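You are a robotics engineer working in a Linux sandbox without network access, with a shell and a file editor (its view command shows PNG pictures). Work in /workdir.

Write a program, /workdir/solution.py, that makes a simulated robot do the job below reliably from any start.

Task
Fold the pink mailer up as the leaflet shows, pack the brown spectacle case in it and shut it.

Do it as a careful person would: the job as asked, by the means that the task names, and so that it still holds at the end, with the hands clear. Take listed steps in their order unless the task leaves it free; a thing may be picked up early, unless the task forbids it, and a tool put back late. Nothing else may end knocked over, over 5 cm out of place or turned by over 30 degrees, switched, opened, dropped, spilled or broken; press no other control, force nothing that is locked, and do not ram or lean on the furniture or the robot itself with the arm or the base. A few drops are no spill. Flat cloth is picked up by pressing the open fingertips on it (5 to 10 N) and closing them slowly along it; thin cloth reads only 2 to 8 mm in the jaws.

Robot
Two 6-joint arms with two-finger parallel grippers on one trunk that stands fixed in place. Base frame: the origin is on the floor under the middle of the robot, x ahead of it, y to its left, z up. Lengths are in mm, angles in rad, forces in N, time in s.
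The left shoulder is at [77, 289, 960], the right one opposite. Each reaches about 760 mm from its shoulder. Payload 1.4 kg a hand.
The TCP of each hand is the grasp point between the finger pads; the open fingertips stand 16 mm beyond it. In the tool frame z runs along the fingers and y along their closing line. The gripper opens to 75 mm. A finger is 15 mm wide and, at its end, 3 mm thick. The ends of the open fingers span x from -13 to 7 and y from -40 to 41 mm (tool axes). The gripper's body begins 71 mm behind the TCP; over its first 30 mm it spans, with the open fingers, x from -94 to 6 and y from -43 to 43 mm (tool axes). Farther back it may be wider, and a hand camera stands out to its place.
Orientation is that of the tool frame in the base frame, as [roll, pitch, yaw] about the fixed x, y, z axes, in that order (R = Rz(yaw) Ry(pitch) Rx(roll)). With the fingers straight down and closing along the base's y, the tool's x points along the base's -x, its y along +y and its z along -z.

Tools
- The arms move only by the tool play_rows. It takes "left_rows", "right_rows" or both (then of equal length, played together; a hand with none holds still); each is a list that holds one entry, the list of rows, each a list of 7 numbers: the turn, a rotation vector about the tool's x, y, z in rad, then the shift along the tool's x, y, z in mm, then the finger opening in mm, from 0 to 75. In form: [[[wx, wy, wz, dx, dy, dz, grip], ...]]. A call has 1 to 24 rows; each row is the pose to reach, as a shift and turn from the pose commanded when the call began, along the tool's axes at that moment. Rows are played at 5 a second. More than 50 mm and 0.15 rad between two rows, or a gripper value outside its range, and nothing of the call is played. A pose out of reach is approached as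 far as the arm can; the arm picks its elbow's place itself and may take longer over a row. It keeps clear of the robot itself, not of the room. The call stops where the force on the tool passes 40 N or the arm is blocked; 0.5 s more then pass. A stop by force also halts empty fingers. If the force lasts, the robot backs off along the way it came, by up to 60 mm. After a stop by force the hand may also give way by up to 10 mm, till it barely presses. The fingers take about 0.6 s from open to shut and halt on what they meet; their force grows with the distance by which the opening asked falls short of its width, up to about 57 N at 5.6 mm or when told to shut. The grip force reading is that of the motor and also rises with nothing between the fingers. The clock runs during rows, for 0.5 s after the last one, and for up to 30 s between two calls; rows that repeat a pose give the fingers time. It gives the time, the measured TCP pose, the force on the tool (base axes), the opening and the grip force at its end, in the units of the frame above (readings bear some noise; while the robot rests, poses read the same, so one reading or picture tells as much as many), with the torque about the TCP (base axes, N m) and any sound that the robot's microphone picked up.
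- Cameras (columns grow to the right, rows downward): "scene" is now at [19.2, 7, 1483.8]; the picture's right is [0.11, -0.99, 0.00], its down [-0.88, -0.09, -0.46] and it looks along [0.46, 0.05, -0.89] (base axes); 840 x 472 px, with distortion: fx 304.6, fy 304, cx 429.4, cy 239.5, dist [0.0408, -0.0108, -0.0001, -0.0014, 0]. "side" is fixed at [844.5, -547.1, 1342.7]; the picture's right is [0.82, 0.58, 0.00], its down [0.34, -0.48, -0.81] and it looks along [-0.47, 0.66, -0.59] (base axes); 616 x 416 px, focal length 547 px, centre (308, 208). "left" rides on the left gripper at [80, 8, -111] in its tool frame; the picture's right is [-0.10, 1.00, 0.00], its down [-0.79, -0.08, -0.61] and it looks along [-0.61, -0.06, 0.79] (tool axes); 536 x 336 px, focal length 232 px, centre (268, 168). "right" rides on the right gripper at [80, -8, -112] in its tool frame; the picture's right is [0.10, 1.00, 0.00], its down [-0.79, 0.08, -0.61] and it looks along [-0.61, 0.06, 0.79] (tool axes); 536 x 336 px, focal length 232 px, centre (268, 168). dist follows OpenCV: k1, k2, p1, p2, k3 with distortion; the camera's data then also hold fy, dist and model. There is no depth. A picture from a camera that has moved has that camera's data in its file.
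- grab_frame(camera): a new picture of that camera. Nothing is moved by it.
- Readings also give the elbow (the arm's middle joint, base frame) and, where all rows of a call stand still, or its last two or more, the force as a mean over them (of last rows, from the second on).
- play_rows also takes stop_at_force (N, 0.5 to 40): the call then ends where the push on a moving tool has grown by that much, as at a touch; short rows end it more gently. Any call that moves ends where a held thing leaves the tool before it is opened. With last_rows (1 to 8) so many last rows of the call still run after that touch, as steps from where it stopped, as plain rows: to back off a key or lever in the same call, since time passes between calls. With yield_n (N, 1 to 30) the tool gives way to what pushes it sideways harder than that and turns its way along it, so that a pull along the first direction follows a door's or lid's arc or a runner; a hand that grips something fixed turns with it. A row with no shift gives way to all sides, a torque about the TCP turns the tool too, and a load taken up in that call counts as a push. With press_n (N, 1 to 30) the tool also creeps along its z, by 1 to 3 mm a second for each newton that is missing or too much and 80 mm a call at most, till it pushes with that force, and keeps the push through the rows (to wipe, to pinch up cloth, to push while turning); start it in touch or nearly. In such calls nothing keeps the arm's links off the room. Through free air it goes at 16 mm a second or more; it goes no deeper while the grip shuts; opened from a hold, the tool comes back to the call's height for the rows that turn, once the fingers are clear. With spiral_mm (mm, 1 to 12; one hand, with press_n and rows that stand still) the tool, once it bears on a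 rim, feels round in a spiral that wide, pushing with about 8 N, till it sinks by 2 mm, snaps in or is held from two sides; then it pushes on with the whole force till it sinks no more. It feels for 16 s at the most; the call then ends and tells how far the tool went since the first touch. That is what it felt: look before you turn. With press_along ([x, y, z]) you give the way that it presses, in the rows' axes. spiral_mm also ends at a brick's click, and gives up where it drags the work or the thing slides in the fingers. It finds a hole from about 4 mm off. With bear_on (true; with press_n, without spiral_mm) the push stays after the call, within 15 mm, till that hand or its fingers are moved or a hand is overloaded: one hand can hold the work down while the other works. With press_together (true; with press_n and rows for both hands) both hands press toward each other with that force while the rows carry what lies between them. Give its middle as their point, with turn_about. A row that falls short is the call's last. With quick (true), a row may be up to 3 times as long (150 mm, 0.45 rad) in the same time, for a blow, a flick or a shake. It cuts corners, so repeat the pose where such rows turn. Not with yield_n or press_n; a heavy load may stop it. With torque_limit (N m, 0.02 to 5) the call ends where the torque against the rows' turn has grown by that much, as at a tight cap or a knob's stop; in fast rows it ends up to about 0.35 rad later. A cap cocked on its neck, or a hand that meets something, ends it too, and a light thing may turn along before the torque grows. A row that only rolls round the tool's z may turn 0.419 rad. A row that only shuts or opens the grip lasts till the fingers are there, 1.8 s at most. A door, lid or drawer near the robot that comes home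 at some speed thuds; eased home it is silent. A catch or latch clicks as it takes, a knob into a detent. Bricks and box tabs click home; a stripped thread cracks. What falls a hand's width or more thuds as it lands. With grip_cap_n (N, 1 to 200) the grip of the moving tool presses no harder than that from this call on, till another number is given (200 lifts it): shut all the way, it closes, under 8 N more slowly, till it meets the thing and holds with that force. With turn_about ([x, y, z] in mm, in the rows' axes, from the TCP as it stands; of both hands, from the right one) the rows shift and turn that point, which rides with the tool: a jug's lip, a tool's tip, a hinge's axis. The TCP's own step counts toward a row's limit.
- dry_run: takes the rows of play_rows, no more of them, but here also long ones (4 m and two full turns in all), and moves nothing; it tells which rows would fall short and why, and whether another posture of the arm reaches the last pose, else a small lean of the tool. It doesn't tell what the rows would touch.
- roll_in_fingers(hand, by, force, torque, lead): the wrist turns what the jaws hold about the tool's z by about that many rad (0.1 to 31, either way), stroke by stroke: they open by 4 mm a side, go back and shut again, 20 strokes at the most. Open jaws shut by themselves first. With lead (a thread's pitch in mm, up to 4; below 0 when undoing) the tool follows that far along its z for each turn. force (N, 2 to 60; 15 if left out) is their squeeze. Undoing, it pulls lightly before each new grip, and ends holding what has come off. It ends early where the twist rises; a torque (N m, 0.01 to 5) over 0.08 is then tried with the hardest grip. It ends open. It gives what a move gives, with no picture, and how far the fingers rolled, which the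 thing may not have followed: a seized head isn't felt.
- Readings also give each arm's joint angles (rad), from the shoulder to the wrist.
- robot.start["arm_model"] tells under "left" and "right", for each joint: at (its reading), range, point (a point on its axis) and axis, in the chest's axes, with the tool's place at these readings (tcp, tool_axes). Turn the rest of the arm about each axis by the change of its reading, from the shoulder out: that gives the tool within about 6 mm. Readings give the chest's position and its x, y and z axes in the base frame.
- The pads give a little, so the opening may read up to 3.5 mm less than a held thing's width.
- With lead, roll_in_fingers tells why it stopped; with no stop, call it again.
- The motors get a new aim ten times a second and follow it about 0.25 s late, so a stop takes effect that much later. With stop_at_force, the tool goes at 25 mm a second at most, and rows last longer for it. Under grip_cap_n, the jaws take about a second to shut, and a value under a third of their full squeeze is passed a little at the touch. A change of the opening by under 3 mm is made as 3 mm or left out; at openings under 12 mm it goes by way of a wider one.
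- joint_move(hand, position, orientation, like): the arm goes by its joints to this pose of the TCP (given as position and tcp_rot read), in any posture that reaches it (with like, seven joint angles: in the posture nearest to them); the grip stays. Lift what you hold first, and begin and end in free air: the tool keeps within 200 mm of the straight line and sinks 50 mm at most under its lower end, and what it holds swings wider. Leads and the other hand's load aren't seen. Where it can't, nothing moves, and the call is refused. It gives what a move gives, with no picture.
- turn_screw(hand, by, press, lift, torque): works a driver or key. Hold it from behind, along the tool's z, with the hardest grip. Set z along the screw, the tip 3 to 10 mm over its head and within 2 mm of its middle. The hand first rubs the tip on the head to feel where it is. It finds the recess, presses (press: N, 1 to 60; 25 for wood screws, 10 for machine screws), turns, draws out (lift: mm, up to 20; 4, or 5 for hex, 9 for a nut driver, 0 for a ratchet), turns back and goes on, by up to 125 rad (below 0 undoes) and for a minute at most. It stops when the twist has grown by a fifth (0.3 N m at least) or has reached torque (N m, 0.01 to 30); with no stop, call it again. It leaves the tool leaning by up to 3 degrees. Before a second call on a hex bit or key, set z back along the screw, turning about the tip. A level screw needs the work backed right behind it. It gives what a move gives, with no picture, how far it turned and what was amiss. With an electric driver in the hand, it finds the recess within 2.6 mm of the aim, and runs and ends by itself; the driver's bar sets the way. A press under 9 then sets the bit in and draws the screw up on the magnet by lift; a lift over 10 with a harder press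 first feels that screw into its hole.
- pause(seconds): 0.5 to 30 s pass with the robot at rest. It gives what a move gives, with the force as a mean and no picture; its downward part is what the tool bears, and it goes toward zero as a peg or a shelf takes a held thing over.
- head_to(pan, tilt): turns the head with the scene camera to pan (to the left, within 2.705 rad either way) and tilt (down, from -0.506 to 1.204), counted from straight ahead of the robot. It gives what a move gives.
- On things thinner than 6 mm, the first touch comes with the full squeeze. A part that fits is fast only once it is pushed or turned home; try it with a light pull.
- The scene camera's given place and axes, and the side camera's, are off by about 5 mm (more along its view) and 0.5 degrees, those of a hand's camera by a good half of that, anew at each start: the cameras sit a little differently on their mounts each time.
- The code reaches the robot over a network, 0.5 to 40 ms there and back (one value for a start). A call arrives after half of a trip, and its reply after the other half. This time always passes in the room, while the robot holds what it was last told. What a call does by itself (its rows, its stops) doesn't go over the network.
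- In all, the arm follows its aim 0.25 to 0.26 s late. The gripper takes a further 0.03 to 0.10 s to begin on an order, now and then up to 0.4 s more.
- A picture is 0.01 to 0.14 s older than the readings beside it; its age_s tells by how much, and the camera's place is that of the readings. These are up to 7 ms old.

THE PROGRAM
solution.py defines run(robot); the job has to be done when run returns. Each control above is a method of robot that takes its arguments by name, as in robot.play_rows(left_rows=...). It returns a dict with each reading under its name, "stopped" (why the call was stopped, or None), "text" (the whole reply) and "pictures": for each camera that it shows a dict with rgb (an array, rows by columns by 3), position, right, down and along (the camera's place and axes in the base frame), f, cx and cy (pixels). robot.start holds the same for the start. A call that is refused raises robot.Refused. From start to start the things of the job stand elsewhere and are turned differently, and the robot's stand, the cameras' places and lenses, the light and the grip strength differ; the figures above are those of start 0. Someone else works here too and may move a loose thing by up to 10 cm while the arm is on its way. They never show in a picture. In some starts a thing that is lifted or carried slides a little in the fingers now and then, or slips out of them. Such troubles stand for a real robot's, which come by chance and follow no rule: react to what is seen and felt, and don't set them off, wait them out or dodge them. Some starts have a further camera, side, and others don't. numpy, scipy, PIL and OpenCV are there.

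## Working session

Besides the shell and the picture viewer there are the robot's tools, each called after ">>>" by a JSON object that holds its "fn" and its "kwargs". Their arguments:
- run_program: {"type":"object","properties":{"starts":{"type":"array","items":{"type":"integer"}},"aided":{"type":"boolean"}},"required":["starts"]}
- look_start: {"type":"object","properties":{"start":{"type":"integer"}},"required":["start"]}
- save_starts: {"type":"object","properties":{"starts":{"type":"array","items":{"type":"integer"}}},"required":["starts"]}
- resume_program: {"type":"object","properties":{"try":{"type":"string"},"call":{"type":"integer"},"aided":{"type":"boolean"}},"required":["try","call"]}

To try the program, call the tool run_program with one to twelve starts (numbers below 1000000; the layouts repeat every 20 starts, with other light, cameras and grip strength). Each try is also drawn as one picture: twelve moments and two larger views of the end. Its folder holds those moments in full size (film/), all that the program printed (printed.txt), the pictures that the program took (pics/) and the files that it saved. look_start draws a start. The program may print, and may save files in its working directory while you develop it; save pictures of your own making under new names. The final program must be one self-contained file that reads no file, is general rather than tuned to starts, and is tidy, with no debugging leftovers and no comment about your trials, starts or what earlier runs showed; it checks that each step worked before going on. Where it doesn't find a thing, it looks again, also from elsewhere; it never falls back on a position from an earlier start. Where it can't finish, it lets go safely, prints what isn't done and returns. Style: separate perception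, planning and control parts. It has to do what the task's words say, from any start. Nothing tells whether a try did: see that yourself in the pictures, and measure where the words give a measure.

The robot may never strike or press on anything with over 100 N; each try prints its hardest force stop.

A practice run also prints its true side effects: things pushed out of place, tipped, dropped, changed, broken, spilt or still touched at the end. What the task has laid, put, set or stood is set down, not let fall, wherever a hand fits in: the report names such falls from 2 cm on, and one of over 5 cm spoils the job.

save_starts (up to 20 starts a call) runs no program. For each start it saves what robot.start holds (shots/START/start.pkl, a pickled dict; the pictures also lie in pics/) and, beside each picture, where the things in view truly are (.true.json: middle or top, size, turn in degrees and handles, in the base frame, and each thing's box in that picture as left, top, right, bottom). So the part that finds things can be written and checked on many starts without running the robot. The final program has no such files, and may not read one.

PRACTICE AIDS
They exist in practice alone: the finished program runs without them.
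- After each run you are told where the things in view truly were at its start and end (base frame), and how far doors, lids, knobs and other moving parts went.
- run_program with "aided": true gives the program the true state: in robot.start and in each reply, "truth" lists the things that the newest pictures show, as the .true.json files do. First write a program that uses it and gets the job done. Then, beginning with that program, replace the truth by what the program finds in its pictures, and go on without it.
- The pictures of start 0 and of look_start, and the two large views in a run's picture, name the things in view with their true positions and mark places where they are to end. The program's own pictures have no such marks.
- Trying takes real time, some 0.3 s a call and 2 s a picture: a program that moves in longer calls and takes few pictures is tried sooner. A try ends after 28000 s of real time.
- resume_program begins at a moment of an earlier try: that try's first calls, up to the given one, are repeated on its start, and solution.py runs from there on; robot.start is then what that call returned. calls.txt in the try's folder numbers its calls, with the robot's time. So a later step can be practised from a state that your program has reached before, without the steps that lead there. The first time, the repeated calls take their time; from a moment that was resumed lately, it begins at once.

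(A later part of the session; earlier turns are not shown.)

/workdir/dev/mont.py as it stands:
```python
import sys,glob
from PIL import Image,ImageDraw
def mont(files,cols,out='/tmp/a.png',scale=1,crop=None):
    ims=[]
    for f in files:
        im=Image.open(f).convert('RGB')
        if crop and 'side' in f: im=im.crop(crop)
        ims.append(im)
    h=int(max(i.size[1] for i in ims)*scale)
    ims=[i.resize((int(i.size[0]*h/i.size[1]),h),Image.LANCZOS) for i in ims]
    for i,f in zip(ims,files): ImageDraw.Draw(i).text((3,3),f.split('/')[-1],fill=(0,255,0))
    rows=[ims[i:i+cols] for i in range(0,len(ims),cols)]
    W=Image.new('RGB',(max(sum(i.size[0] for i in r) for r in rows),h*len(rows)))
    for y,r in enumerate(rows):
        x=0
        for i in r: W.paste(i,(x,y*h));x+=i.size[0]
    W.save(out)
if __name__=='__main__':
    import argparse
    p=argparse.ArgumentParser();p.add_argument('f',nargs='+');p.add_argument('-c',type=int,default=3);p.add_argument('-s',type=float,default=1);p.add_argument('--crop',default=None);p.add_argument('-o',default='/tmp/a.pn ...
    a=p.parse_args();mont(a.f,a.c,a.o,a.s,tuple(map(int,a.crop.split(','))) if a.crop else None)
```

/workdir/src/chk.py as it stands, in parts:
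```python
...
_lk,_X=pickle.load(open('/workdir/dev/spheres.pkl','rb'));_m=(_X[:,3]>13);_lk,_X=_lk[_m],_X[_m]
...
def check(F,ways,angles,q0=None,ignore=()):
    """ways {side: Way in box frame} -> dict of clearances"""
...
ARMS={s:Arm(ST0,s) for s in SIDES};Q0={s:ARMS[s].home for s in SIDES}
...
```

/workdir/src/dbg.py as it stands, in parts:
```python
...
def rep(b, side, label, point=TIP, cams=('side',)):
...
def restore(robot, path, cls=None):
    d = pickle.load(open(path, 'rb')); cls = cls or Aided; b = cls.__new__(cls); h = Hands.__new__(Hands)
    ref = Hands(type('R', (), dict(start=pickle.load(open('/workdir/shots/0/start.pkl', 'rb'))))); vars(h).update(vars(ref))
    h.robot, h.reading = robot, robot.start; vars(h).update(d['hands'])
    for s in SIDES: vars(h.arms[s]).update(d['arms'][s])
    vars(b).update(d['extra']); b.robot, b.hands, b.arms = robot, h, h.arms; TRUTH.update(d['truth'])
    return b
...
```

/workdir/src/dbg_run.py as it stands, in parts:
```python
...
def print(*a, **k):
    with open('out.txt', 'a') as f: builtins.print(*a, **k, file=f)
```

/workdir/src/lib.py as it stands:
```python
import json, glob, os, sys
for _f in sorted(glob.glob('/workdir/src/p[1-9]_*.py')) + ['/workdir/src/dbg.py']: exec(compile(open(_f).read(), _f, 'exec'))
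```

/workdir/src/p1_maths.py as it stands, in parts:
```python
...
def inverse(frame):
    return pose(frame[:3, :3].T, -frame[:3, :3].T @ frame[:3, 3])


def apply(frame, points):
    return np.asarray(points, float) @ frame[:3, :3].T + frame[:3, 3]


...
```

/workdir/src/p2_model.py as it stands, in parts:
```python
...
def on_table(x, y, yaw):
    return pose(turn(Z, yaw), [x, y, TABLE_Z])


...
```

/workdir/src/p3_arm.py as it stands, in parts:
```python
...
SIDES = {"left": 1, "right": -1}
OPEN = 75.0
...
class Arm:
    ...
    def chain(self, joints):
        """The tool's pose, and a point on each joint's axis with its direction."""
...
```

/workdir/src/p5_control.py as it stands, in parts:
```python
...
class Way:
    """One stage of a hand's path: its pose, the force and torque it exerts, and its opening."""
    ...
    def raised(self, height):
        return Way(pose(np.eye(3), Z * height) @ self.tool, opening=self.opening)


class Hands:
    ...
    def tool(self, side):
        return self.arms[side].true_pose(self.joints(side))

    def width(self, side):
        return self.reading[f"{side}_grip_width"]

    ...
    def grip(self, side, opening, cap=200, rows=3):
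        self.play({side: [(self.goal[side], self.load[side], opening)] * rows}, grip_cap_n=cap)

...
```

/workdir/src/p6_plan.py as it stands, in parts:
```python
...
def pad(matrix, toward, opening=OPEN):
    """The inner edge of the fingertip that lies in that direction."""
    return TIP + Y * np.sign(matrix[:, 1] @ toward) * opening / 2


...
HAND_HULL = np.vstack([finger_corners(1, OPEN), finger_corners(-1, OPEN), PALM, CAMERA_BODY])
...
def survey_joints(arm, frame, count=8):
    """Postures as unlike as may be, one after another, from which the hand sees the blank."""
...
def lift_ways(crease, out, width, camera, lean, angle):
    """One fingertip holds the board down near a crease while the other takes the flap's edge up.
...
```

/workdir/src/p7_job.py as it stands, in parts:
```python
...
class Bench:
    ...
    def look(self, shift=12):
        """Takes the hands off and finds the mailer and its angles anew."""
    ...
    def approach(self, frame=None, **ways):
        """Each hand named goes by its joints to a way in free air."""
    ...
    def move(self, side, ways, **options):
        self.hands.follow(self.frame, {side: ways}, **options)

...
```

>>> {"fn": "run_program", "kwargs": {"starts": [0,6,4], "aided": true}}

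```text
start 0: the program ran to its end; ended at 78 s after 44 calls; force stops 0; side effects: sold case is still touched; picture: runs/021_start0/film.png
truly, at the start (base frame, mm): pink mailer middle [401.0, 27.0, 741.0], turned -80.0 degrees; brown spectacle case middle [606.0, -123.0, 756.0], turned -175.0 degrees; pink mailer inside top [405.0, 28.0, 743.0], turned -80.0 degrees; pink mailer left front ear middle [301.0, 131.0, 741.0], turned to -0.0 degrees (shut 90.0, open 0.0); pink mailer left outer wall middle [380.0, 149.0, 741.0], turned to -0.0 degrees (shut 90.0, open 0.0); pink mailer front wall middle [321.0, 13.0, 741.0], turned to 0.0 degrees (shut 90.0, open 0.0); pink mailer left wall top middle [375.0, 178.0, 741.0], turned to 0.0 degrees (shut 90.0, open 0.0); pink mailer left inner wall middle [370.0, 206.0, 741.0], turned to 0.0 degrees (shut 90.0, open 0.0); pink mailer right front ear middle [342.0, -105.0, 741.0], turned to -0.0 degrees (shut 90.0, open 0.0); pink mailer left back ear middle [460.0, 159.0, 741.0], turned to 0.0 degrees (shut 90.0, open 0.0); pink mailer right wall top middle [428.0, -123.0, 741.0], turned to 0.0 degrees (shut 90.0, open 0.0); pink mailer right outer wall middle [423.0, -95.0, 741.0], turned to -0.0 degrees (shut 90.0, open 0.0); pink mailer back wall middle [482.0, 41.0, 741.0], turned to -0.0 degrees (shut 90.0, open 0.0); pink mailer right inner wall middle [433.0, -151.0, 741.0], turned to 0.0 degrees (shut 90.0, open 0.0); pink mailer left lid wing middle [544.0, 159.0, 741.0], turned to 0.0 degrees (shut 90.0, open 0.0); pink mailer right back ear middle [501.0, -77.0, 741.0], turned to 0.0 degrees (shut 90.0, open 0.0)
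truly, at the end (base frame, mm): pink mailer middle [401.0, 27.0, 741.0], turned -80.0 degrees; brown spectacle case middle [601.0, -118.0, 764.0], turned -174.0 degrees; pink mailer inside top [405.0, 28.0, 743.0], turned -80.0 degrees; pink mailer right lid wing middle [581.0, -48.0, 741.0], turned to 0.0 degrees (shut 90.0, open 0.0); pink mailer right back ear middle [501.0, -77.0, 741.0], turned to 0.0 degrees (shut 90.0, open 0.0); pink mailer right inner wall middle [433.0, -151.0, 741.0], turned to 0.0 degrees (shut 90.0, open 0.0); pink mailer right wall top middle [428.0, -123.0, 741.0], turned to 0.0 degrees (shut 90.0, open 0.0); pink mailer lid middle [561.0, 55.0, 741.0], turned to -0.0 degrees (shut 90.0, open 0.0); pink mailer right outer wall middle [423.0, -95.0, 741.0], turned to -0.0 degrees (shut 90.0, open 0.0); pink mailer tuck flap middle [637.0, 68.0, 741.0], turned to -0.0 degrees (shut 90.0, open 0.0); pink mailer back wall middle [482.0, 41.0, 741.0], turned to -0.0 degrees (shut 90.0, open 0.0); pink mailer right front ear middle [342.0, -105.0, 741.0], turned to -0.0 degrees (shut 90.0, open 0.0); pink mailer left lid wing middle [544.0, 159.0, 741.0], turned to 0.0 degrees (shut 90.0, open 0.0); pink mailer left inner wall middle [370.0, 206.0, 741.0], turned to 0.0 degrees (shut 90.0, open 0.0); pink mailer front wall middle [321.0, 13.0, 741.0], turned to 0.0 degrees (shut 90.0, open 0.0); pink mailer left back ear middle [460.0, 159.0, 741.0], turned to 0.0 degrees (shut 90.0, open 0.0)
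truly, parts that move: pink mailer left front ear turns from 90 (shut) to 0 (open) degrees: -0 at the start, -0 to -0 on the way, -0 at the end; pink mailer left outer wall turns from 90 (shut) to 0 (open) degrees: -0 at the start, -0 to -0 on the way, -0 at the end; pink mailer front wall turns from 90 (shut) to 0 (open) degrees: 0 at the start, 0 to 0 on the way, 0 at the end; pink mailer left wall top turns from 90 (shut) to 0 (open) degrees: 0 at the start, 0 to 0 on the way, 0 at the end; pink mailer left inner wall turns from 90 (shut) to 0 (open) degrees: 0 at the start, 0 to 0 on the way, 0 at the end; pink mailer right front ear turns from 90 (shut) to 0 (open) degrees: -0 at the start, -0 to -0 on the way, -0 at the end; pink mailer left back ear turns from 90 (shut) to 0 (open) degrees: 0 at the start, 0 to 0 on the way, 0 at the end; pink mailer right wall top turns from 90 (shut) to 0 (open) degrees: 0 at the start, 0 to 0 on the way, 0 at the end

start 6: the program ran to its end; ended at 258 s after 122 calls; force stops 0; side effects: none; picture: runs/021_start6/film.png
truly, at the start (base frame, mm): pink mailer middle [375.0, 155.0, 741.0], turned -53.0 degrees; brown spectacle case middle [625.0, 82.0, 756.0], turned -34.0 degrees; pink mailer inside top [379.0, 157.0, 743.0], turned -53.0 degrees; pink mailer left wall top middle [283.0, 277.0, 741.0], turned to 0.0 degrees (shut 90.0, open 0.0); pink mailer left outer wall middle [301.0, 254.0, 741.0], turned to -0.0 degrees (shut 90.0, open 0.0); pink mailer left inner wall middle [266.0, 300.0, 741.0], turned to 0.0 degrees (shut 90.0, open 0.0); pink mailer left front ear middle [239.0, 202.0, 741.0], turned to -0.0 degrees (shut 90.0, open 0.0); pink mailer left back ear middle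 [368.0, 299.0, 741.0], turned to 0.0 degrees (shut 90.0, open 0.0); pink mailer front wall middle [310.0, 106.0, 741.0], turned to 0.0 degrees (shut 90.0, open 0.0); pink mailer back wall middle [441.0, 204.0, 741.0], turned to -0.0 degrees (shut 90.0, open 0.0); pink mailer left lid wing middle [443.0, 338.0, 741.0], turned to 0.0 degrees (shut 90.0, open 0.0); pink mailer lid middle [505.0, 253.0, 741.0], turned to -0.0 degrees (shut 90.0, open 0.0); pink mailer right outer wall middle [450.0, 56.0, 741.0], turned to -0.0 degrees (shut 90.0, open 0.0); pink mailer right front ear middle [383.0, 11.0, 741.0], turned to -0.0 degrees (shut 90.0, open 0.0); pink mailer right back ear middle [512.0, 108.0, 741.0], turned to 0.0 degrees (shut 90.0, open 0.0); pink mailer tuck flap middle [567.0, 299.0, 741.0], turned to -0.0 degrees (shut 90.0, open 0.0)
truly, at the end (base frame, mm): pink mailer middle [410.0, 85.0, 742.0], turned -68.0 degrees; brown spectacle case middle [714.0, 5.0, 756.0], turned -1.0 degrees; pink mailer inside top [414.0, 86.0, 743.0], turned -68.0 degrees; pink mailer right front ear middle [379.0, -56.0, 742.0], turned to 0.0 degrees (shut 90.0, open 0.0); pink mailer right inner wall middle [477.0, -82.0, 750.0], turned to 19.5 degrees (shut 90.0, open 0.0); pink mailer right wall top middle [467.0, -57.0, 742.0], turned to 0.0 degrees (shut 90.0, open 0.0); pink mailer right outer wall middle [456.0, -30.0, 742.0], turned to -0.0 degrees (shut 90.0, open 0.0); pink mailer left inner wall middle [343.0, 252.0, 750.0], turned to 19.4 degrees (shut 90.0, open 0.0); pink mailer left back ear middle [441.0, 226.0, 742.0], turned to 0.1 degrees (shut 90.0, open 0.0); pink mailer left wall top middle [353.0, 227.0, 742.0], turned to -0.0 degrees (shut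 90.0, open 0.0); pink mailer left outer wall middle [364.0, 200.0, 742.0], turned to 0.0 degrees (shut 90.0, open 0.0); pink mailer left lid wing middle [523.0, 243.0, 747.0], turned to 18.7 degrees (shut 90.0, open 0.0); pink mailer front wall middle [334.0, 55.0, 742.0], turned to 0.0 degrees (shut 90.0, open 0.0); pink mailer right back ear middle [529.0, 4.0, 742.0], turned to 0.0 degrees (shut 90.0, open 0.0); pink mailer left front ear middle [291.0, 166.0, 742.0], turned to 0.0 degrees (shut 90.0, open 0.0); pink mailer back wall middle [486.0, 115.0, 742.0], turned to -0.0 degrees (shut 90.0, open 0.0)
truly, parts that move: pink mailer left wall top turns from 90 (shut) to 0 (open) degrees: 0 at the start, -0.3 to 2.3 on the way, -0 at the end; pink mailer left outer wall turns from 90 (shut) to 0 (open) degrees: -0 at the start, -0.1 to -0 on the way, 0 at the end; pink mailer left inner wall turns from 90 (shut) to 0 (open) degrees: 0 at the start, 0 to 47.8 on the way, 19.4 at the end; pink mailer left front ear turns from 90 (shut) to 0 (open) degrees: -0 at the start, -0 to -0 on the way, 0 at the end; pink mailer left back ear turns from 90 (shut) to 0 (open) degrees: 0 at the start, 0 to 0.1 on the way, 0.1 at the end; pink mailer front wall turns from 90 (shut) to 0 (open) degrees: 0 at the start, 0 to 0 on the way, 0 at the end; pink mailer back wall turns from 90 (shut) to 0 (open) degrees: -0 at the start, -0 to -0 on the way, -0 at the end; pink mailer left lid wing turns from 90 (shut) to 0 (open) degrees: 0 at the start, 0 to 45.2 on the way, 18.7 at the end

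start 4: the program ran to its end; ended at 87 s after 48 calls; force stops 0; side effects: sold case is still touched; picture: runs/021_start4/film.png
truly, at the start (base frame, mm): pink mailer middle [247.0, 118.0, 741.0], turned -42.0 degrees; brown spectacle case middle [552.0, -35.0, 756.0], turned -73.0 degrees; pink mailer inside top [250.0, 121.0, 743.0], turned -42.0 degrees; pink mailer lid middle [356.0, 239.0, 741.0], turned to -0.0 degrees (shut 90.0, open 0.0); pink mailer back wall middle [302.0, 179.0, 741.0], turned to -0.0 degrees (shut 90.0, open 0.0); pink mailer left lid wing middle [279.0, 310.0, 741.0], turned to 0.0 degrees (shut 90.0, open 0.0); pink mailer left back ear middle [213.0, 258.0, 741.0], turned to 0.0 degrees (shut 90.0, open 0.0); pink mailer tuck flap middle [408.0, 295.0, 741.0], turned to -0.0 degrees (shut 90.0, open 0.0); pink mailer right lid wing middle [435.0, 169.0, 741.0], turned to 0.0 degrees (shut 90.0, open 0.0); pink mailer left outer wall middle [155.0, 202.0, 741.0], turned to -0.0 degrees (shut 90.0, open 0.0); pink mailer right back ear middle [390.0, 98.0, 741.0], turned to 0.0 degrees (shut 90.0, open 0.0); pink mailer left wall top middle [134.0, 221.0, 741.0], turned to 0.0 degrees (shut 90.0, open 0.0); pink mailer left inner wall middle [113.0, 240.0, 741.0], turned to 0.0 degrees (shut 90.0, open 0.0); leaflet middle [518.0, 439.0, 873.0], turned -47.0 degrees; pink mailer right outer wall middle [339.0, 35.0, 741.0], turned to -0.0 degrees (shut 90.0, open 0.0); pink mailer front wall middle [192.0, 58.0, 741.0], turned to 0.0 degrees (shut 90.0, open 0.0)
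truly, at the end (base frame, mm): pink mailer middle [247.0, 118.0, 741.0], turned -42.0 degrees; brown spectacle case middle [544.0, -38.0, 763.0], turned -72.0 degrees; pink mailer inside top [250.0, 121.0, 743.0], turned -42.0 degrees; pink mailer right inner wall middle [381.0, -4.0, 741.0], turned to 0.0 degrees (shut 90.0, open 0.0); pink mailer right wall top middle [360.0, 16.0, 741.0], turned to 0.0 degrees (shut 90.0, open 0.0); pink mailer right back ear middle [390.0, 98.0, 741.0], turned to 0.0 degrees (shut 90.0, open 0.0); pink mailer right outer wall middle [339.0, 35.0, 741.0], turned to -0.0 degrees (shut 90.0, open 0.0); pink mailer right lid wing middle [435.0, 169.0, 741.0], turned to 0.0 degrees (shut 90.0, open 0.0); pink mailer left lid wing middle [279.0, 310.0, 741.0], turned to 0.0 degrees (shut 90.0, open 0.0); pink mailer right front ear middle [281.0, -22.0, 741.0], turned to -0.0 degrees (shut 90.0, open 0.0); pink mailer left back ear middle [213.0, 258.0, 741.0], turned to 0.0 degrees (shut 90.0, open 0.0); pink mailer tuck flap middle [408.0, 295.0, 741.0], turned to -0.0 degrees (shut 90.0, open 0.0); pink mailer lid middle [356.0, 239.0, 741.0], turned to -0.0 degrees (shut 90.0, open 0.0); leaflet middle [518.0, 439.0, 873.0], turned -47.0 degrees; pink mailer back wall middle [302.0, 179.0, 741.0], turned to -0.0 degrees (shut 90.0, open 0.0); pink mailer left wall top middle [134.0, 221.0, 741.0], turned to 0.0 degrees (shut 90.0, open 0.0)
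truly, parts that move: pink mailer lid turns from 90 (shut) to 0 (open) degrees: -0 at the start, -0 to -0 on the way, -0 at the end; pink mailer back wall turns from 90 (shut) to 0 (open) degrees: -0 at the start, -0 to -0 on the way, -0 at the end; pink mailer left lid wing turns from 90 (shut) to 0 (open) degrees: 0 at the start, 0 to 0 on the way, 0 at the end; pink mailer left back ear turns from 90 (shut) to 0 (open) degrees: 0 at the start, 0 to 0 on the way, 0 at the end; pink mailer tuck flap turns from 90 (shut) to 0 (open) degrees: -0 at the start, -0 to -0 on the way, -0 at the end; pink mailer right lid wing turns from 90 (shut) to 0 (open) degrees: 0 at the start, 0 to 0 on the way, 0 at the end; pink mailer left outer wall turns from 90 (shut) to 0 (open) degrees: -0 at the start, -0 to -0 on the way, -0 at the end; pink mailer right back ear turns from 90 (shut) to 0 (open) degrees: 0 at the start, 0 to 0 on the way, 0 at the end
```

```bash
cd /workdir/runs; for d in 021_start0 021_start4 021_start6; do echo == $d; cat $d/out.txt; done
```

```text
== 021_start0
calibrated [8, 8] 1.25
work [425. -20.] park [ 680. -240.]
case 51.6 [ 0.4 -0.   0.1 -0.2  0.4 -0.1]
TROUBLE the right hand can't reach its place
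== 021_start4
  !! None ["left hand out of reach, approached as far as the arm can: row 13 (row 13: the arm would meet the robot's body; short by 7.0 mm and 0.087 rad)"]
  !! None ["left hand out of reach, approached as far as the arm can: row 1 (row 1: the arm would meet the robot's body; short by 4.0 mm and 0.087 rad)"]
  !! None ["right hand out of reach, approached as far as the arm can: row 15 (row 15: the arm would meet the robot's body; short by 7.0 mm and 0.017 rad)"]
calibrated [4, 5] 0.71
work [425. -20.] park [ 640. -260.]
case 53.8 [-0.2 -0.3 -0.2 -1.1  1.1  1.9]
TROUBLE the right hand can't reach its place
== 021_start6
calibrated [8, 7] 0.78
work [425.  85.] park [ 680. -140.]
case 0.0 [-0.4 -1.1  0.9 -0.8  0.5  2.1]
LOOK1 t119 at 416,106,-60 moved [ 0. -2.  1.] vs [-1. -1. -0.] 0.94 
LOOK2 t138 at 422,91,-66 moved [ 0.  0. -2.] vs [-0. -1. -1.] 0.92 
LOOK3 t156 at 426,88,-68 moved [1. 0. 2.] vs [ 0. -1. -1.] 0.93 
LOOK4 t157 at 426,88,-68 moved [0. 0. 0.] vs [ 0. -1. -1.] 0.87 
[714.0, 5.0, 756.0] -1.0 0
up      l t175 tip [-42. -65.   6.] err [ -2.   4. -19.] rot 1 f [ 1. -0.  8.] w8/0N box [ 1.  1. -8.] 
LOOK5 t182 at 419,86,-68 moved [ 0. -1. -7.] vs [-0. -1. -1.] 0.94 
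up      l t202 tip [-175.   -3.   20.] err [-11.  -3.  -9.] rot 2 f [-5.  0. 12.] w44/10N box [ 0. -4.  0.] LI=48 LT=2
LOOK6 t209 at 418,88,-68 moved [ 0. -2. -0.] vs [-0. -1. -1.] 0.91 LI=19
up      r t227 tip [176.  -3.  19.] err [ 12.  -3. -11.] rot 2 f [ 6. -1. 14.] w44/9N box [0. 6. 0.] LI=19 RT=2 RI=48
LOOK7 t233 at 419,87,-68 moved [-0.  1.  0.] vs [-0. -1. -0.] 0.93 LI=19 RI=20
up      l t251 tip [-106.  174.   16.] err [-11.  -4.  -9.] rot 2 f [-3.  0. 16.] w37/10N box [ 0. -3.  2.] LI=19 LW=45 RI=20
LOOK8 t258 at 418,88,-68 moved [ 0. -1. -1.] vs [-0. -1. -1.] 0.92 LI=19 LW=19 RI=20
TROUBLE the right hand can't reach its place
```

View /workdir/runs/021_start6/film.png

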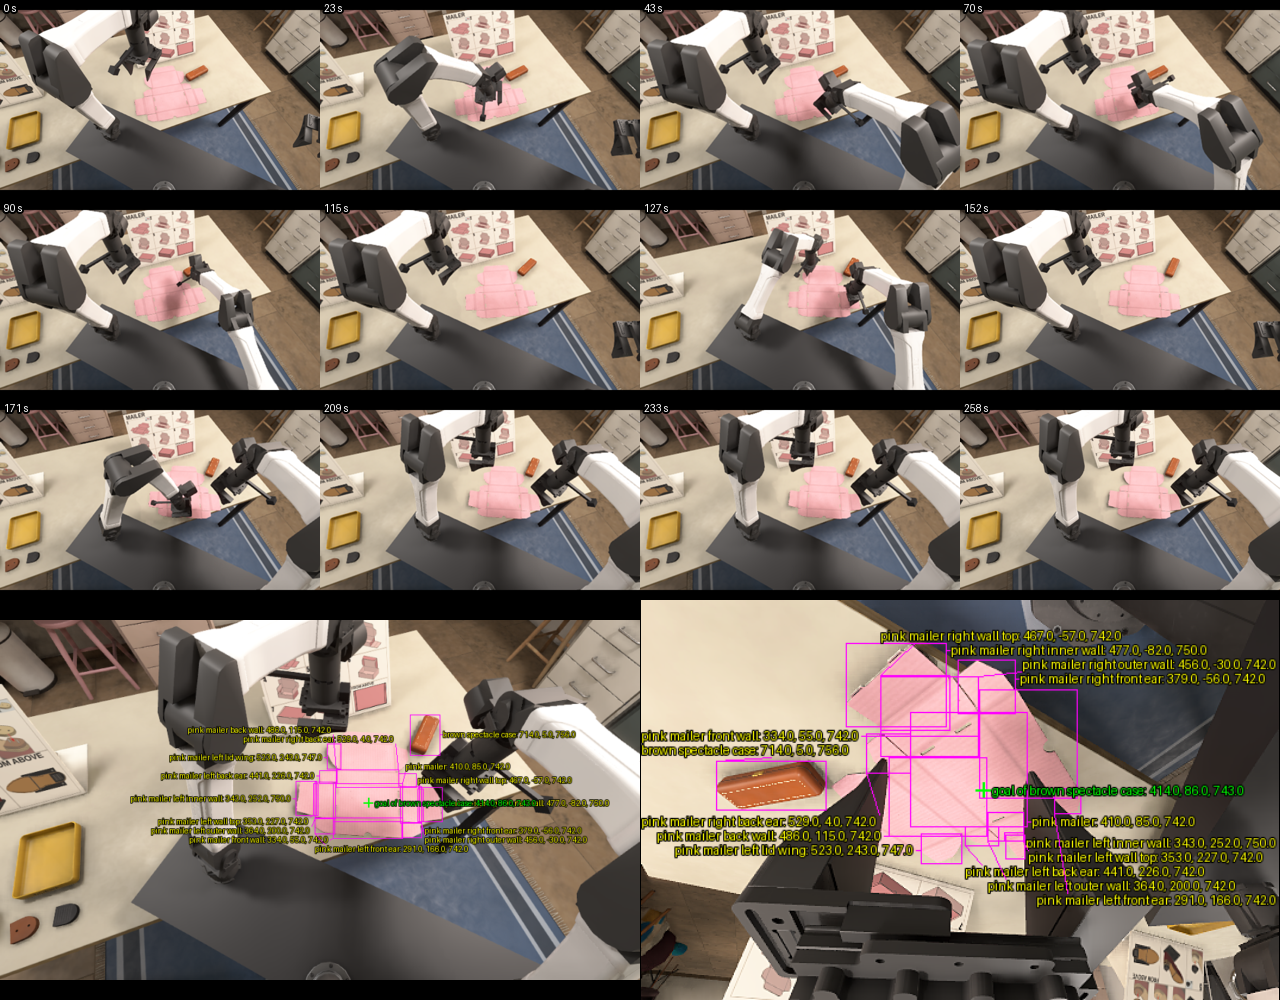

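```bash
cd /workdir/runs; sed -n 68,92p 021_start6/calls.txt | cut -c1-150; ls 021_start6/pics | tr '\n' ' '; cd /workdir; cat > /tmp/t6.py <<'E'
exec(open('/workdir/src/chk.py').read())
F=on_table(247,118,-42)
for s in SIDES:
    for q in survey_joints(ARMS[s],F):
        T,P,A=ARMS[s].chain(q);H=apply(T,HAND_HULL)
        print(s,np.degrees(q).round(),T[:3,3].round(),'wrist',P[3].round(),P[5].round(),'minx',H[:,0].min().round())
E
python3 /tmp/t6.py
```

```text
68 142.6 s play_rows
69 145.1 s play_rows
70 147.4 s play_rows
71 151.6 s play_rows
72 151.6 s grab_frame
73 155.8 s play_rows
74 155.8 s grab_frame
75 155.9 s grab_frame
76 155.9 s grab_frame
77 156.7 s play_rows
78 156.8 s grab_frame
79 156.8 s grab_frame
80 156.8 s grab_frame
81 160.5 s play_rows
82 163.6 s play_rows
83 170.5 s play_rows
84 174.8 s play_rows
85 176.4 s play_rows
86 178.8 s play_rows
87 181.7 s play_rows
88 181.8 s grab_frame
89 181.8 s grab_frame
90 181.8 s grab_frame
91 185.6 s play_rows
92 188.8 s play_rows
000_left.json 000_left.png 000_right.json 000_right.png 000_scene.json 000_scene.png 000_side.json 000_side.png 002_scene.json 002_scene.png 005_left.json 005_left.png 007_left.json 007_left.png 010_left.json 010_left.png 012_left.json 012_left.png 015_left.json 015_left.png 017_left.json 017_left.png 020_left.json 020_left.png 022_left.json 022_left.png 027_right.json 027_right.png 029_right.json 029_right.png 032_right.json 032_right.png 034_right.json 034_right.png 037_right.json 037_right.png 040_right.json 040_right.png 042_right.json 042_right.png 045_right.json 045_right.png 047_scene.json 047_scene.png 049_right.json 049_right.png 068_scene.json 068_scene.png 070_left.json 070_left.png 071_right.json 071_right.png 072_scene.json 072_scene.png 079_scene.json 079_scene.png 081_left.json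 081_left.png 082_right.json 082_right.png 083_scene.json 083_scene.png 090_scene.json 090_scene.png 092_left.json 092_left.png 093_right.json 093_right.png 094_scene.json 094_scene.png 096_left.json 096_left.png 097_right.json 097_right.png 098_scene.json 098_scene.png 108_left.json 108_left.png 109_right.json 109_right.png 110_scene.json 110_scene.png 121_left.json 121_left.png 122_right.json 122_right.png 123_scene.json 123_scene.png 134_left.json 134_left.png 135_right.json 135_right.png 136_scene.json 136_scene.png 145_left.json 145_left.png 146_right.json 146_right.png 147_scene.json 147_scene.png left [ 11.  26. 103.  76.  69. -19.] [276. 211. 894.] wrist [ 419.  230. 1089.] [372. 226. 992.] minx 221.0
left [  8.  32. 105.  69.  55.  32.] [298. 152. 887.] wrist [ 428.  251. 1049.] [383. 236. 956.] minx 246.0
left [ 31.   2. 132.  42.  87.  21.] [238. 165. 854.] wrist [ 273.  172. 1096.] [278. 167. 987.] minx 130.0
left [ 37. -30. 148.  50.  80.  84.] [158. 138. 902.] wrist [ 165.  221. 1128.] [ 180.  202. 1022.] minx 58.0
left [ 94.   6. 131.  68. 127. -25.] [166. 151. 924.] wrist [  42.   41. 1084.] [ 67.  82. 992.] minx 40.0
left [ 58. -25. 155.  28. 116. -63.] [257. 190. 892.] wrist [ 132.  185. 1090.] [167. 159. 993.] minx 136.0
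left [  37.   -5.  136.   48.   96. -105.] [284. 203. 872.] wrist [ 236.  165. 1106.] [240. 167. 997.] minx 168.0
left [ 59.  26.  98.  71. 111. -87.] [309.  85. 906.] wrist [ 253.  -17. 1112.] [ 249.   13. 1009.] minx 186.0
right [ 49.  19. 104.  58.  83. -16.] [249. -69. 888.] wrist [ 285.  -42. 1128.] [ 281.  -40. 1019.] minx 188.0
right [51. 45. 70. 67. 78. 10.] [280.  42. 864.] wrist [ 345.   55. 1097.] [337.  57. 989.] minx 201.0
right [51. 46. 71. 63. 47. 73.] [223. 137. 918.] wrist [ 344.   57. 1084.] [326.  72. 984.] minx 183.0
right [ 64.  64.  37.  77.  89. -62.] [308. 130. 847.] wrist [ 281.  158. 1088.] [283. 162. 979.] minx 201.0
right [  57.   59.   42.   74.   82. -107.] [365. 134. 863.] wrist [ 331.  118. 1106.] [332. 128. 997.] minx 260.0
right [  44.   33.   91.   49.   75. -102.] [373.   5. 852.] wrist [ 346.  -22. 1095.] [349.  -6. 988.] minx 266.0
right [ 68.  15. 113.  31. 105. -98.] [289.  42. 905.] wrist [ 178.   -5. 1112.] [ 201.   27. 1011.] minx 155.0
right [ 91.  48.  65.  72. 134. -60.] [192. 134. 934.] wrist [  49.  164. 1100.] [  74.  158. 1001.] minx 51.0
```

```bash
cd /workdir/src; cat > x_b.py <<'E'
def run(robot):
    b = restore(robot, '/workdir/runs/021_start6/s04.pkl'); side = 'left'
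    for crease, camera, lean in (((-40, -56.5), 180, 20), ((-40, -56.5), 180, 8)):
        out = -Y
        down, up, off = lift_ways(crease, out, 51.5, camera, lean, 36)
        pt = lambda s=1: pad(down[0].tool[:3, :3], out * s, b.hands.width(side))
        b.approach(**{side: down[0].raised(30)})
        b.move(side, down[:3]); rep(b, side, 'over', pt(), cams=()); rep(b, side, 'over', pt(-1), cams=())
        b.move(side, down[3:]); rep(b, side, 'press', pt(), cams=(side,)); rep(b, side, 'press', pt(-1), cams=())
        b.hands.grip(side, 0, 12, 8); rep(b, side, 'clamp', pt(), cams=(side, 'side')); rep(b, side, 'clamp', pt(-1), cams=())
        for k in range(0, 8, 2):
            b.move(side, up[k:k + 2], grip=0, step=2); rep(b, side, 'up', pt(), cams=())
        b.hands.grip(side, OPEN); b.move(side, off, grip=OPEN); b.look()
E
./mk x_b.py
```

```text
(no output)
```

>>> {"fn": "resume_program", "kwargs": {"try": "021_start6", "call": 80, "aided": true}}

```text
start 6: the program ran to its end; ended at 211 s after 35 calls; force stops 0; side effects: none; picture: runs/022_start6/film.png
truly, at the start (base frame, mm): pink mailer middle [375.0, 155.0, 741.0], turned -53.0 degrees; brown spectacle case middle [625.0, 82.0, 756.0], turned -34.0 degrees; pink mailer inside top [379.0, 157.0, 743.0], turned -53.0 degrees; pink mailer left wall top middle [283.0, 277.0, 741.0], turned to 0.0 degrees (shut 90.0, open 0.0); pink mailer left outer wall middle [301.0, 254.0, 741.0], turned to -0.0 degrees (shut 90.0, open 0.0); pink mailer left inner wall middle [266.0, 300.0, 741.0], turned to 0.0 degrees (shut 90.0, open 0.0); pink mailer left front ear middle [239.0, 202.0, 741.0], turned to -0.0 degrees (shut 90.0, open 0.0); pink mailer left back ear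 middle [368.0, 299.0, 741.0], turned to 0.0 degrees (shut 90.0, open 0.0); pink mailer front wall middle [310.0, 106.0, 741.0], turned to 0.0 degrees (shut 90.0, open 0.0); pink mailer back wall middle [441.0, 204.0, 741.0], turned to -0.0 degrees (shut 90.0, open 0.0); pink mailer left lid wing middle [443.0, 338.0, 741.0], turned to 0.0 degrees (shut 90.0, open 0.0); pink mailer lid middle [505.0, 253.0, 741.0], turned to -0.0 degrees (shut 90.0, open 0.0); pink mailer right outer wall middle [450.0, 56.0, 741.0], turned to -0.0 degrees (shut 90.0, open 0.0); pink mailer right front ear middle [383.0, 11.0, 741.0], turned to -0.0 degrees (shut 90.0, open 0.0); pink mailer right back ear middle [512.0, 108.0, 741.0], turned to 0.0 degrees (shut 90.0, open 0.0); pink mailer tuck flap middle [567.0, 299.0, 741.0], turned to -0.0 degrees (shut 90.0, open 0.0)
truly, at the end (base frame, mm): pink mailer middle [413.0, 84.0, 742.0], turned -68.0 degrees; brown spectacle case middle [714.0, 5.0, 756.0], turned -1.0 degrees; pink mailer inside top [417.0, 86.0, 743.0], turned -68.0 degrees; pink mailer right front ear middle [382.0, -57.0, 742.0], turned to 0.0 degrees (shut 90.0, open 0.0); pink mailer right inner wall middle [480.0, -84.0, 742.0], turned to 0.1 degrees (shut 90.0, open 0.0); pink mailer right wall top middle [469.0, -58.0, 742.0], turned to -0.1 degrees (shut 90.0, open 0.0); pink mailer right outer wall middle [459.0, -31.0, 742.0], turned to 0.1 degrees (shut 90.0, open 0.0); pink mailer left back ear middle [444.0, 225.0, 742.0], turned to 0.1 degrees (shut 90.0, open 0.0); pink mailer left inner wall middle [346.0, 253.0, 742.0], turned to 0.1 degrees (shut 90.0, open 0.0); pink mailer left wall top middle [357.0, 226.0, 742.0], turned to -0.1 degrees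 (shut 90.0, open 0.0); pink mailer left outer wall middle [367.0, 200.0, 742.0], turned to 0.0 degrees (shut 90.0, open 0.0); pink mailer front wall middle [337.0, 54.0, 742.0], turned to 0.1 degrees (shut 90.0, open 0.0); pink mailer right back ear middle [532.0, 3.0, 742.0], turned to 0.0 degrees (shut 90.0, open 0.0); pink mailer left lid wing middle [527.0, 243.0, 742.0], turned to 0.0 degrees (shut 90.0, open 0.0); pink mailer left front ear middle [294.0, 166.0, 742.0], turned to 0.0 degrees (shut 90.0, open 0.0); pink mailer back wall middle [490.0, 115.0, 742.0], turned to -0.0 degrees (shut 90.0, open 0.0)
truly, parts that move: pink mailer left wall top turns from 90 (shut) to 0 (open) degrees: 0 at the start, -0.1 to 0 on the way, -0.1 at the end; pink mailer left outer wall turns from 90 (shut) to 0 (open) degrees: -0 at the start, -0 to 0.1 on the way, 0 at the end; pink mailer left inner wall turns from 90 (shut) to 0 (open) degrees: 0 at the start, 0 to 0.1 on the way, 0.1 at the end; pink mailer left front ear turns from 90 (shut) to 0 (open) degrees: -0 at the start, -0 to -0 on the way, 0 at the end; pink mailer left back ear turns from 90 (shut) to 0 (open) degrees: 0 at the start, 0 to 0.1 on the way, 0.1 at the end; pink mailer front wall turns from 90 (shut) to 0 (open) degrees: 0 at the start, 0 to 9.9 on the way, 0.1 at the end; pink mailer back wall turns from 90 (shut) to 0 (open) degrees: -0 at the start, -0 to -0 on the way, -0 at the end; pink mailer left lid wing turns from 90 (shut) to 0 (open) degrees: 0 at the start, 0 to 0 on the way, 0 at the end
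```

```bash
cd /workdir/runs/022_start6; cat out.txt; ls pics | grep png | tr '\n' ' '; python3 ../../dev/mont.py $(ls pics/*left.png | head -2) $(ls pics/*side.png | head -1) -c 3 -s 0.9
```

```text
over    l t162 tip [ -41. -118.    1.] err [-1. -4.  2.] rot 0 f [-2. -0.  7.] w75/0N box [-0.  1.  1.] 
over    l t162 tip [-41. -43.   7.] err [-1. -4.  1.] rot 0 f [-2. -0.  7.] w75/0N box [-0.  1.  1.] 
press   l t164 tip [ -42. -119.    0.] err [-2. -6.  4.] rot 2 f [-3.  4. 26.] w74/0N box [-0.  1.  1.] 
press   l t164 tip [-43. -45.   3.] err [-3. -6.  1.] rot 2 f [-3.  4. 26.] w74/0N box [-0.  1.  1.] 
clamp   l t171 tip [ -42. -114.   -0.] err [ -2. -11.   3.] rot 3 f [-2. -1. 25.] w53/8N box [ 1.  1. -5.] 
clamp   l t171 tip [-43. -61.   2.] err [ -3. -11.  -0.] rot 3 f [-2. -1. 25.] w53/8N box [ 1.  1. -5.] 
up      l t173 tip [ -42. -112.    9.] err [ -2. -10.   0.] rot 2 f [ 0. -2. 20.] w52/10N box [ 1.  1. -5.] front=10
up      l t175 tip [-42. -95.  13.] err [-2. -3. -4.] rot 1 f [-1.  1. 14.] w34/0N box [ 1.  0. -6.] 
up      l t177 tip [-43. -70.   3.] err [ -3.   3. -16.] rot 1 f [ 0. -1.  9.] w0/19N box [  1.  -0. -10.] 
up      l t178 tip [-43. -67.   3.] err [ -3.   2. -22.] rot 2 f [-1. -3. 10.] w0/19N box [  1.  -0. -10.] 
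LOOK5 t185 at 421,87,-68 moved [ 0. -1. -6.] vs [-0. -0. -1.] 0.77 
  !! None ['left hand out of reach, approached as far as the arm can: row 11 (row 11: the arm would meet the other arm; short by 25.0 mm and 0.017 rad)']
  !! None ['left hand out of reach, approached as far as the arm can: row 1 (row 1: the arm would meet the other arm; short by 16.0 mm and 0.017 rad)']
over    l t189 tip [-49. -97.  88.] err [-9. 17. 89.] rot 1 f [ 1.  1. -1.] w75/0N box [0. 0. 1.] 
over    l t189 tip [-48. -22.  95.] err [-8. 17. 89.] rot 1 f [ 1.  1. -1.] w75/0N box [0. 0. 1.] 
press   l t190 tip [ -71. -123.   69.] err [-31. -10.  72.] rot 7 f [ 1. -0.  1.] w75/0N box [0. 0. 1.] 
press   l t190 tip [-71. -49.  67.] err [-31. -10.  64.] rot 7 f [ 1. -0.  1.] w75/0N box [0. 0. 1.] 
clamp   l t197 tip [-72. -88.  65.] err [-32. -12.  65.] rot 8 f [-1.  0.  1.] w0/0N box [0. 0. 1.] 
clamp   l t197 tip [-72. -88.  65.] err [-32. -12.  65.] rot 8 f [-1.  0.  1.] w0/0N box [0. 0. 1.] 
up      l t199 tip [-64. -80.  73.] err [-24.  -4.  66.] rot 6 f [-0. -1.  0.] w0/0N box [0. 0. 1.] 
up      l t200 tip [-55. -64.  78.] err [-15.  11.  65.] rot 2 f [-3. -3. -0.] w0/0N box [0. 0. 1.] 
up      l t202 tip [-48. -47.  77.] err [-8. 26. 58.] rot 3 f [-2. -3. -1.] w0/0N box [0. 0. 1.] 
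up      l t204 tip [-42. -30.  71.] err [-2. 39. 47.] rot 7 f [-3. -4. -0.] w0/0N box [0. 0. 1.] 
LOOK6 t210 at 421,87,-68 moved [-0. -0. -0.] vs [-0. -1. -1.] 0.93 
103_scene.png 107_left.png 110_left.png 111_side.png 120_left.png 121_right.png 122_scene.png 126_left.png 129_left.png 130_side.png 140_left.png 141_right.png 142_scene.png 
```

View /tmp/a.png

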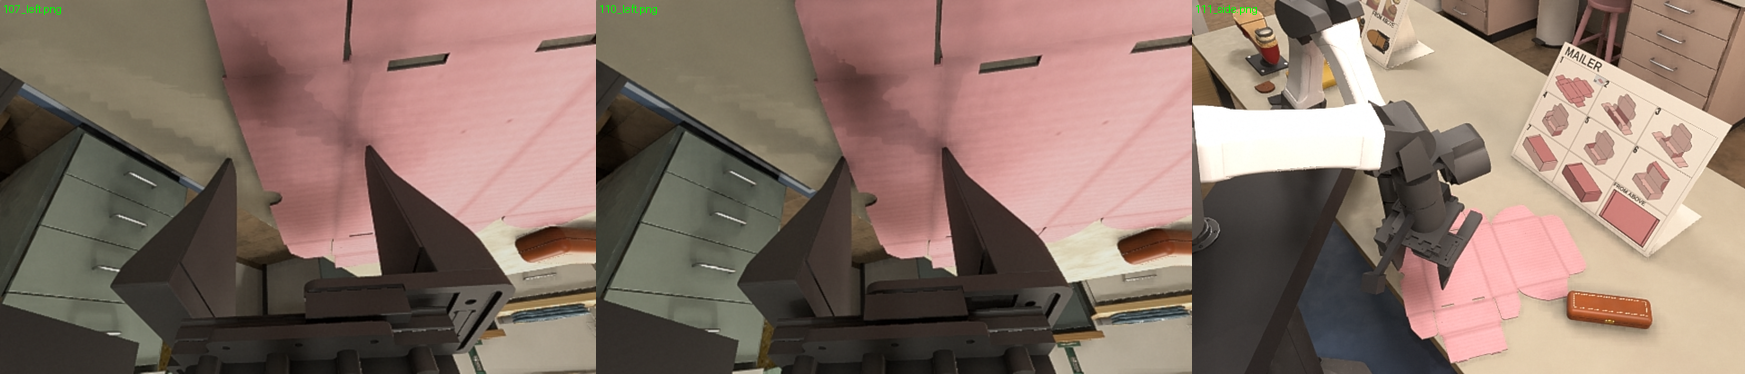

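```bash
cd /workdir/src; cat > /tmp/t7.py <<'E'
exec(open('/workdir/src/chk.py').read())
d=pickle.load(open('/workdir/runs/022_start6/s05.pkl','rb'));F=d['frame']
qr=d['hands']['goal']['right'];R=Way(inverse(F)@ARMS['right'].chain(qr)[0],opening=75)
for lean in(20,8):
    down,up,off=lift_ways((-40,-56.5),-Y,51.5,180,lean,36)
    for w in(down[0].raised(30),down[0],down[-1]): print(lean,{k:round(v) for k,v in check(F,dict(left=w,right=R),{})[0].items()})
print(_X.shape,[( (_lk==k).sum(), _X[_lk==k,3].max().round()) for k in range(4)])
E
python3 /tmp/t7.py; ls -la ../dev/guard*; head -30 ../dev/gfit.py | cut -c1-220
```

```text
20 {'llim': 45, 'lbeam': 80, 'ltab': 107, 'rlim': 14, 'rbeam': 199, 'rtab': 226, 'arms': 25}
20 {'llim': 42, 'lbeam': 73, 'ltab': 77, 'rlim': 14, 'rbeam': 199, 'rtab': 226, 'arms': 35}
20 {'llim': 40, 'lbeam': 73, 'ltab': 27, 'rlim': 14, 'rbeam': 199, 'rtab': 226, 'arms': 51}
8 {'llim': 48, 'lbeam': 87, 'ltab': 110, 'rlim': 14, 'rbeam': 199, 'rtab': 226, 'arms': 0}
8 {'llim': 54, 'lbeam': 78, 'ltab': 80, 'rlim': 14, 'rbeam': 199, 'rtab': 226, 'arms': 7}
8 {'llim': 53, 'lbeam': 78, 'ltab': 30, 'rlim': 14, 'rbeam': 199, 'rtab': 226, 'arms': 19}
(11, 4) [(np.int64(1), np.float64(29.0)), (np.int64(3), np.float64(25.0)), (np.int64(4), np.float64(30.0)), (np.int64(3), np.float64(56.0))]
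-rw-r--r-- 1 agent agent 1371595 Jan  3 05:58 ../dev/guardS.pkl
-rw-r--r-- 1 agent agent 1931610 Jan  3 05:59 ../dev/guardS2.pkl
for f in('kin','base'): exec(open(f'/workdir/dev/{f}.py').read())
import re
from scipy.optimize import minimize
def frames(ch,h):
    T,P,A=ch;z=T[:3,2]
    def fr(o,x,y): x=unit(x);y=unit(y-x*(y@x));return pose(np.c_[x,y,np.cross(x,y)],o)
    return np.array([T,fr(P[5],A[4],np.cross(z,A[4])),fr(P[3],A[4],A[3]),fr(P[3],P[3]-P[2],A[3])])
S=pickle.load(open('guardS.pkl','rb'))
if not os.path.exists('guardS2.pkl'):
  S2=[]
  for st in(0,1,2):
    D=pickle.load(open(f'../runs/017_start{st}/guard.pkl','rb'));K={h:Kin(D['start'],h) for h in('left','right')}
    for Ts,g,m,text in D['out']:
        k=re.findall(r'(\w+) hand would fall short: row ([\d, ]+)\(row (\d+)',text)
        if len(Ts)<2 or len(k)!=1 or k[0][0]!=m or int(k[0][2])>3: continue
        r=[int(x) for x in k[0][1].split(',')];i=25
        while i-1 in r:i-=1
        if i<11 or i-2 in r or i-3 in r: continue
        T={h:Ts[h][-1] for h in Ts}
        if i<25:T[m]=lerp(Ts[m][i-2],Ts[m][i-1],.25)
        q={h:K[h].ik(T[h],D['q0'][h]) for h in T}
        if max(v[1] for v in q.values())>1: continue
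        S2.append(dict(why='free' if i==25 else 'x',g=g,m=m,ch={h:K[h].chain(q[h][0]) for h in q}))
  pickle.dump(S2,open('guardS2.pkl','wb'))
S+=pickle.load(open('guardS2.pkl','rb'))
A=[s for s in S if len(s['ch'])==2 and s['why'] in('free','x','the arm would meet the other arm')]
FL=np.array([frames(s['ch']['left'],'left') for s in A]);FR_=np.array([frames(s['ch']['right'],'right') for s in A])
free=np.array([s['why']=='free' for s in A]);G={h:np.array([s['g'][h] for s in A]) for h in('left','right')}
print(len(A),free.sum())
if __name__=='__main__':
```

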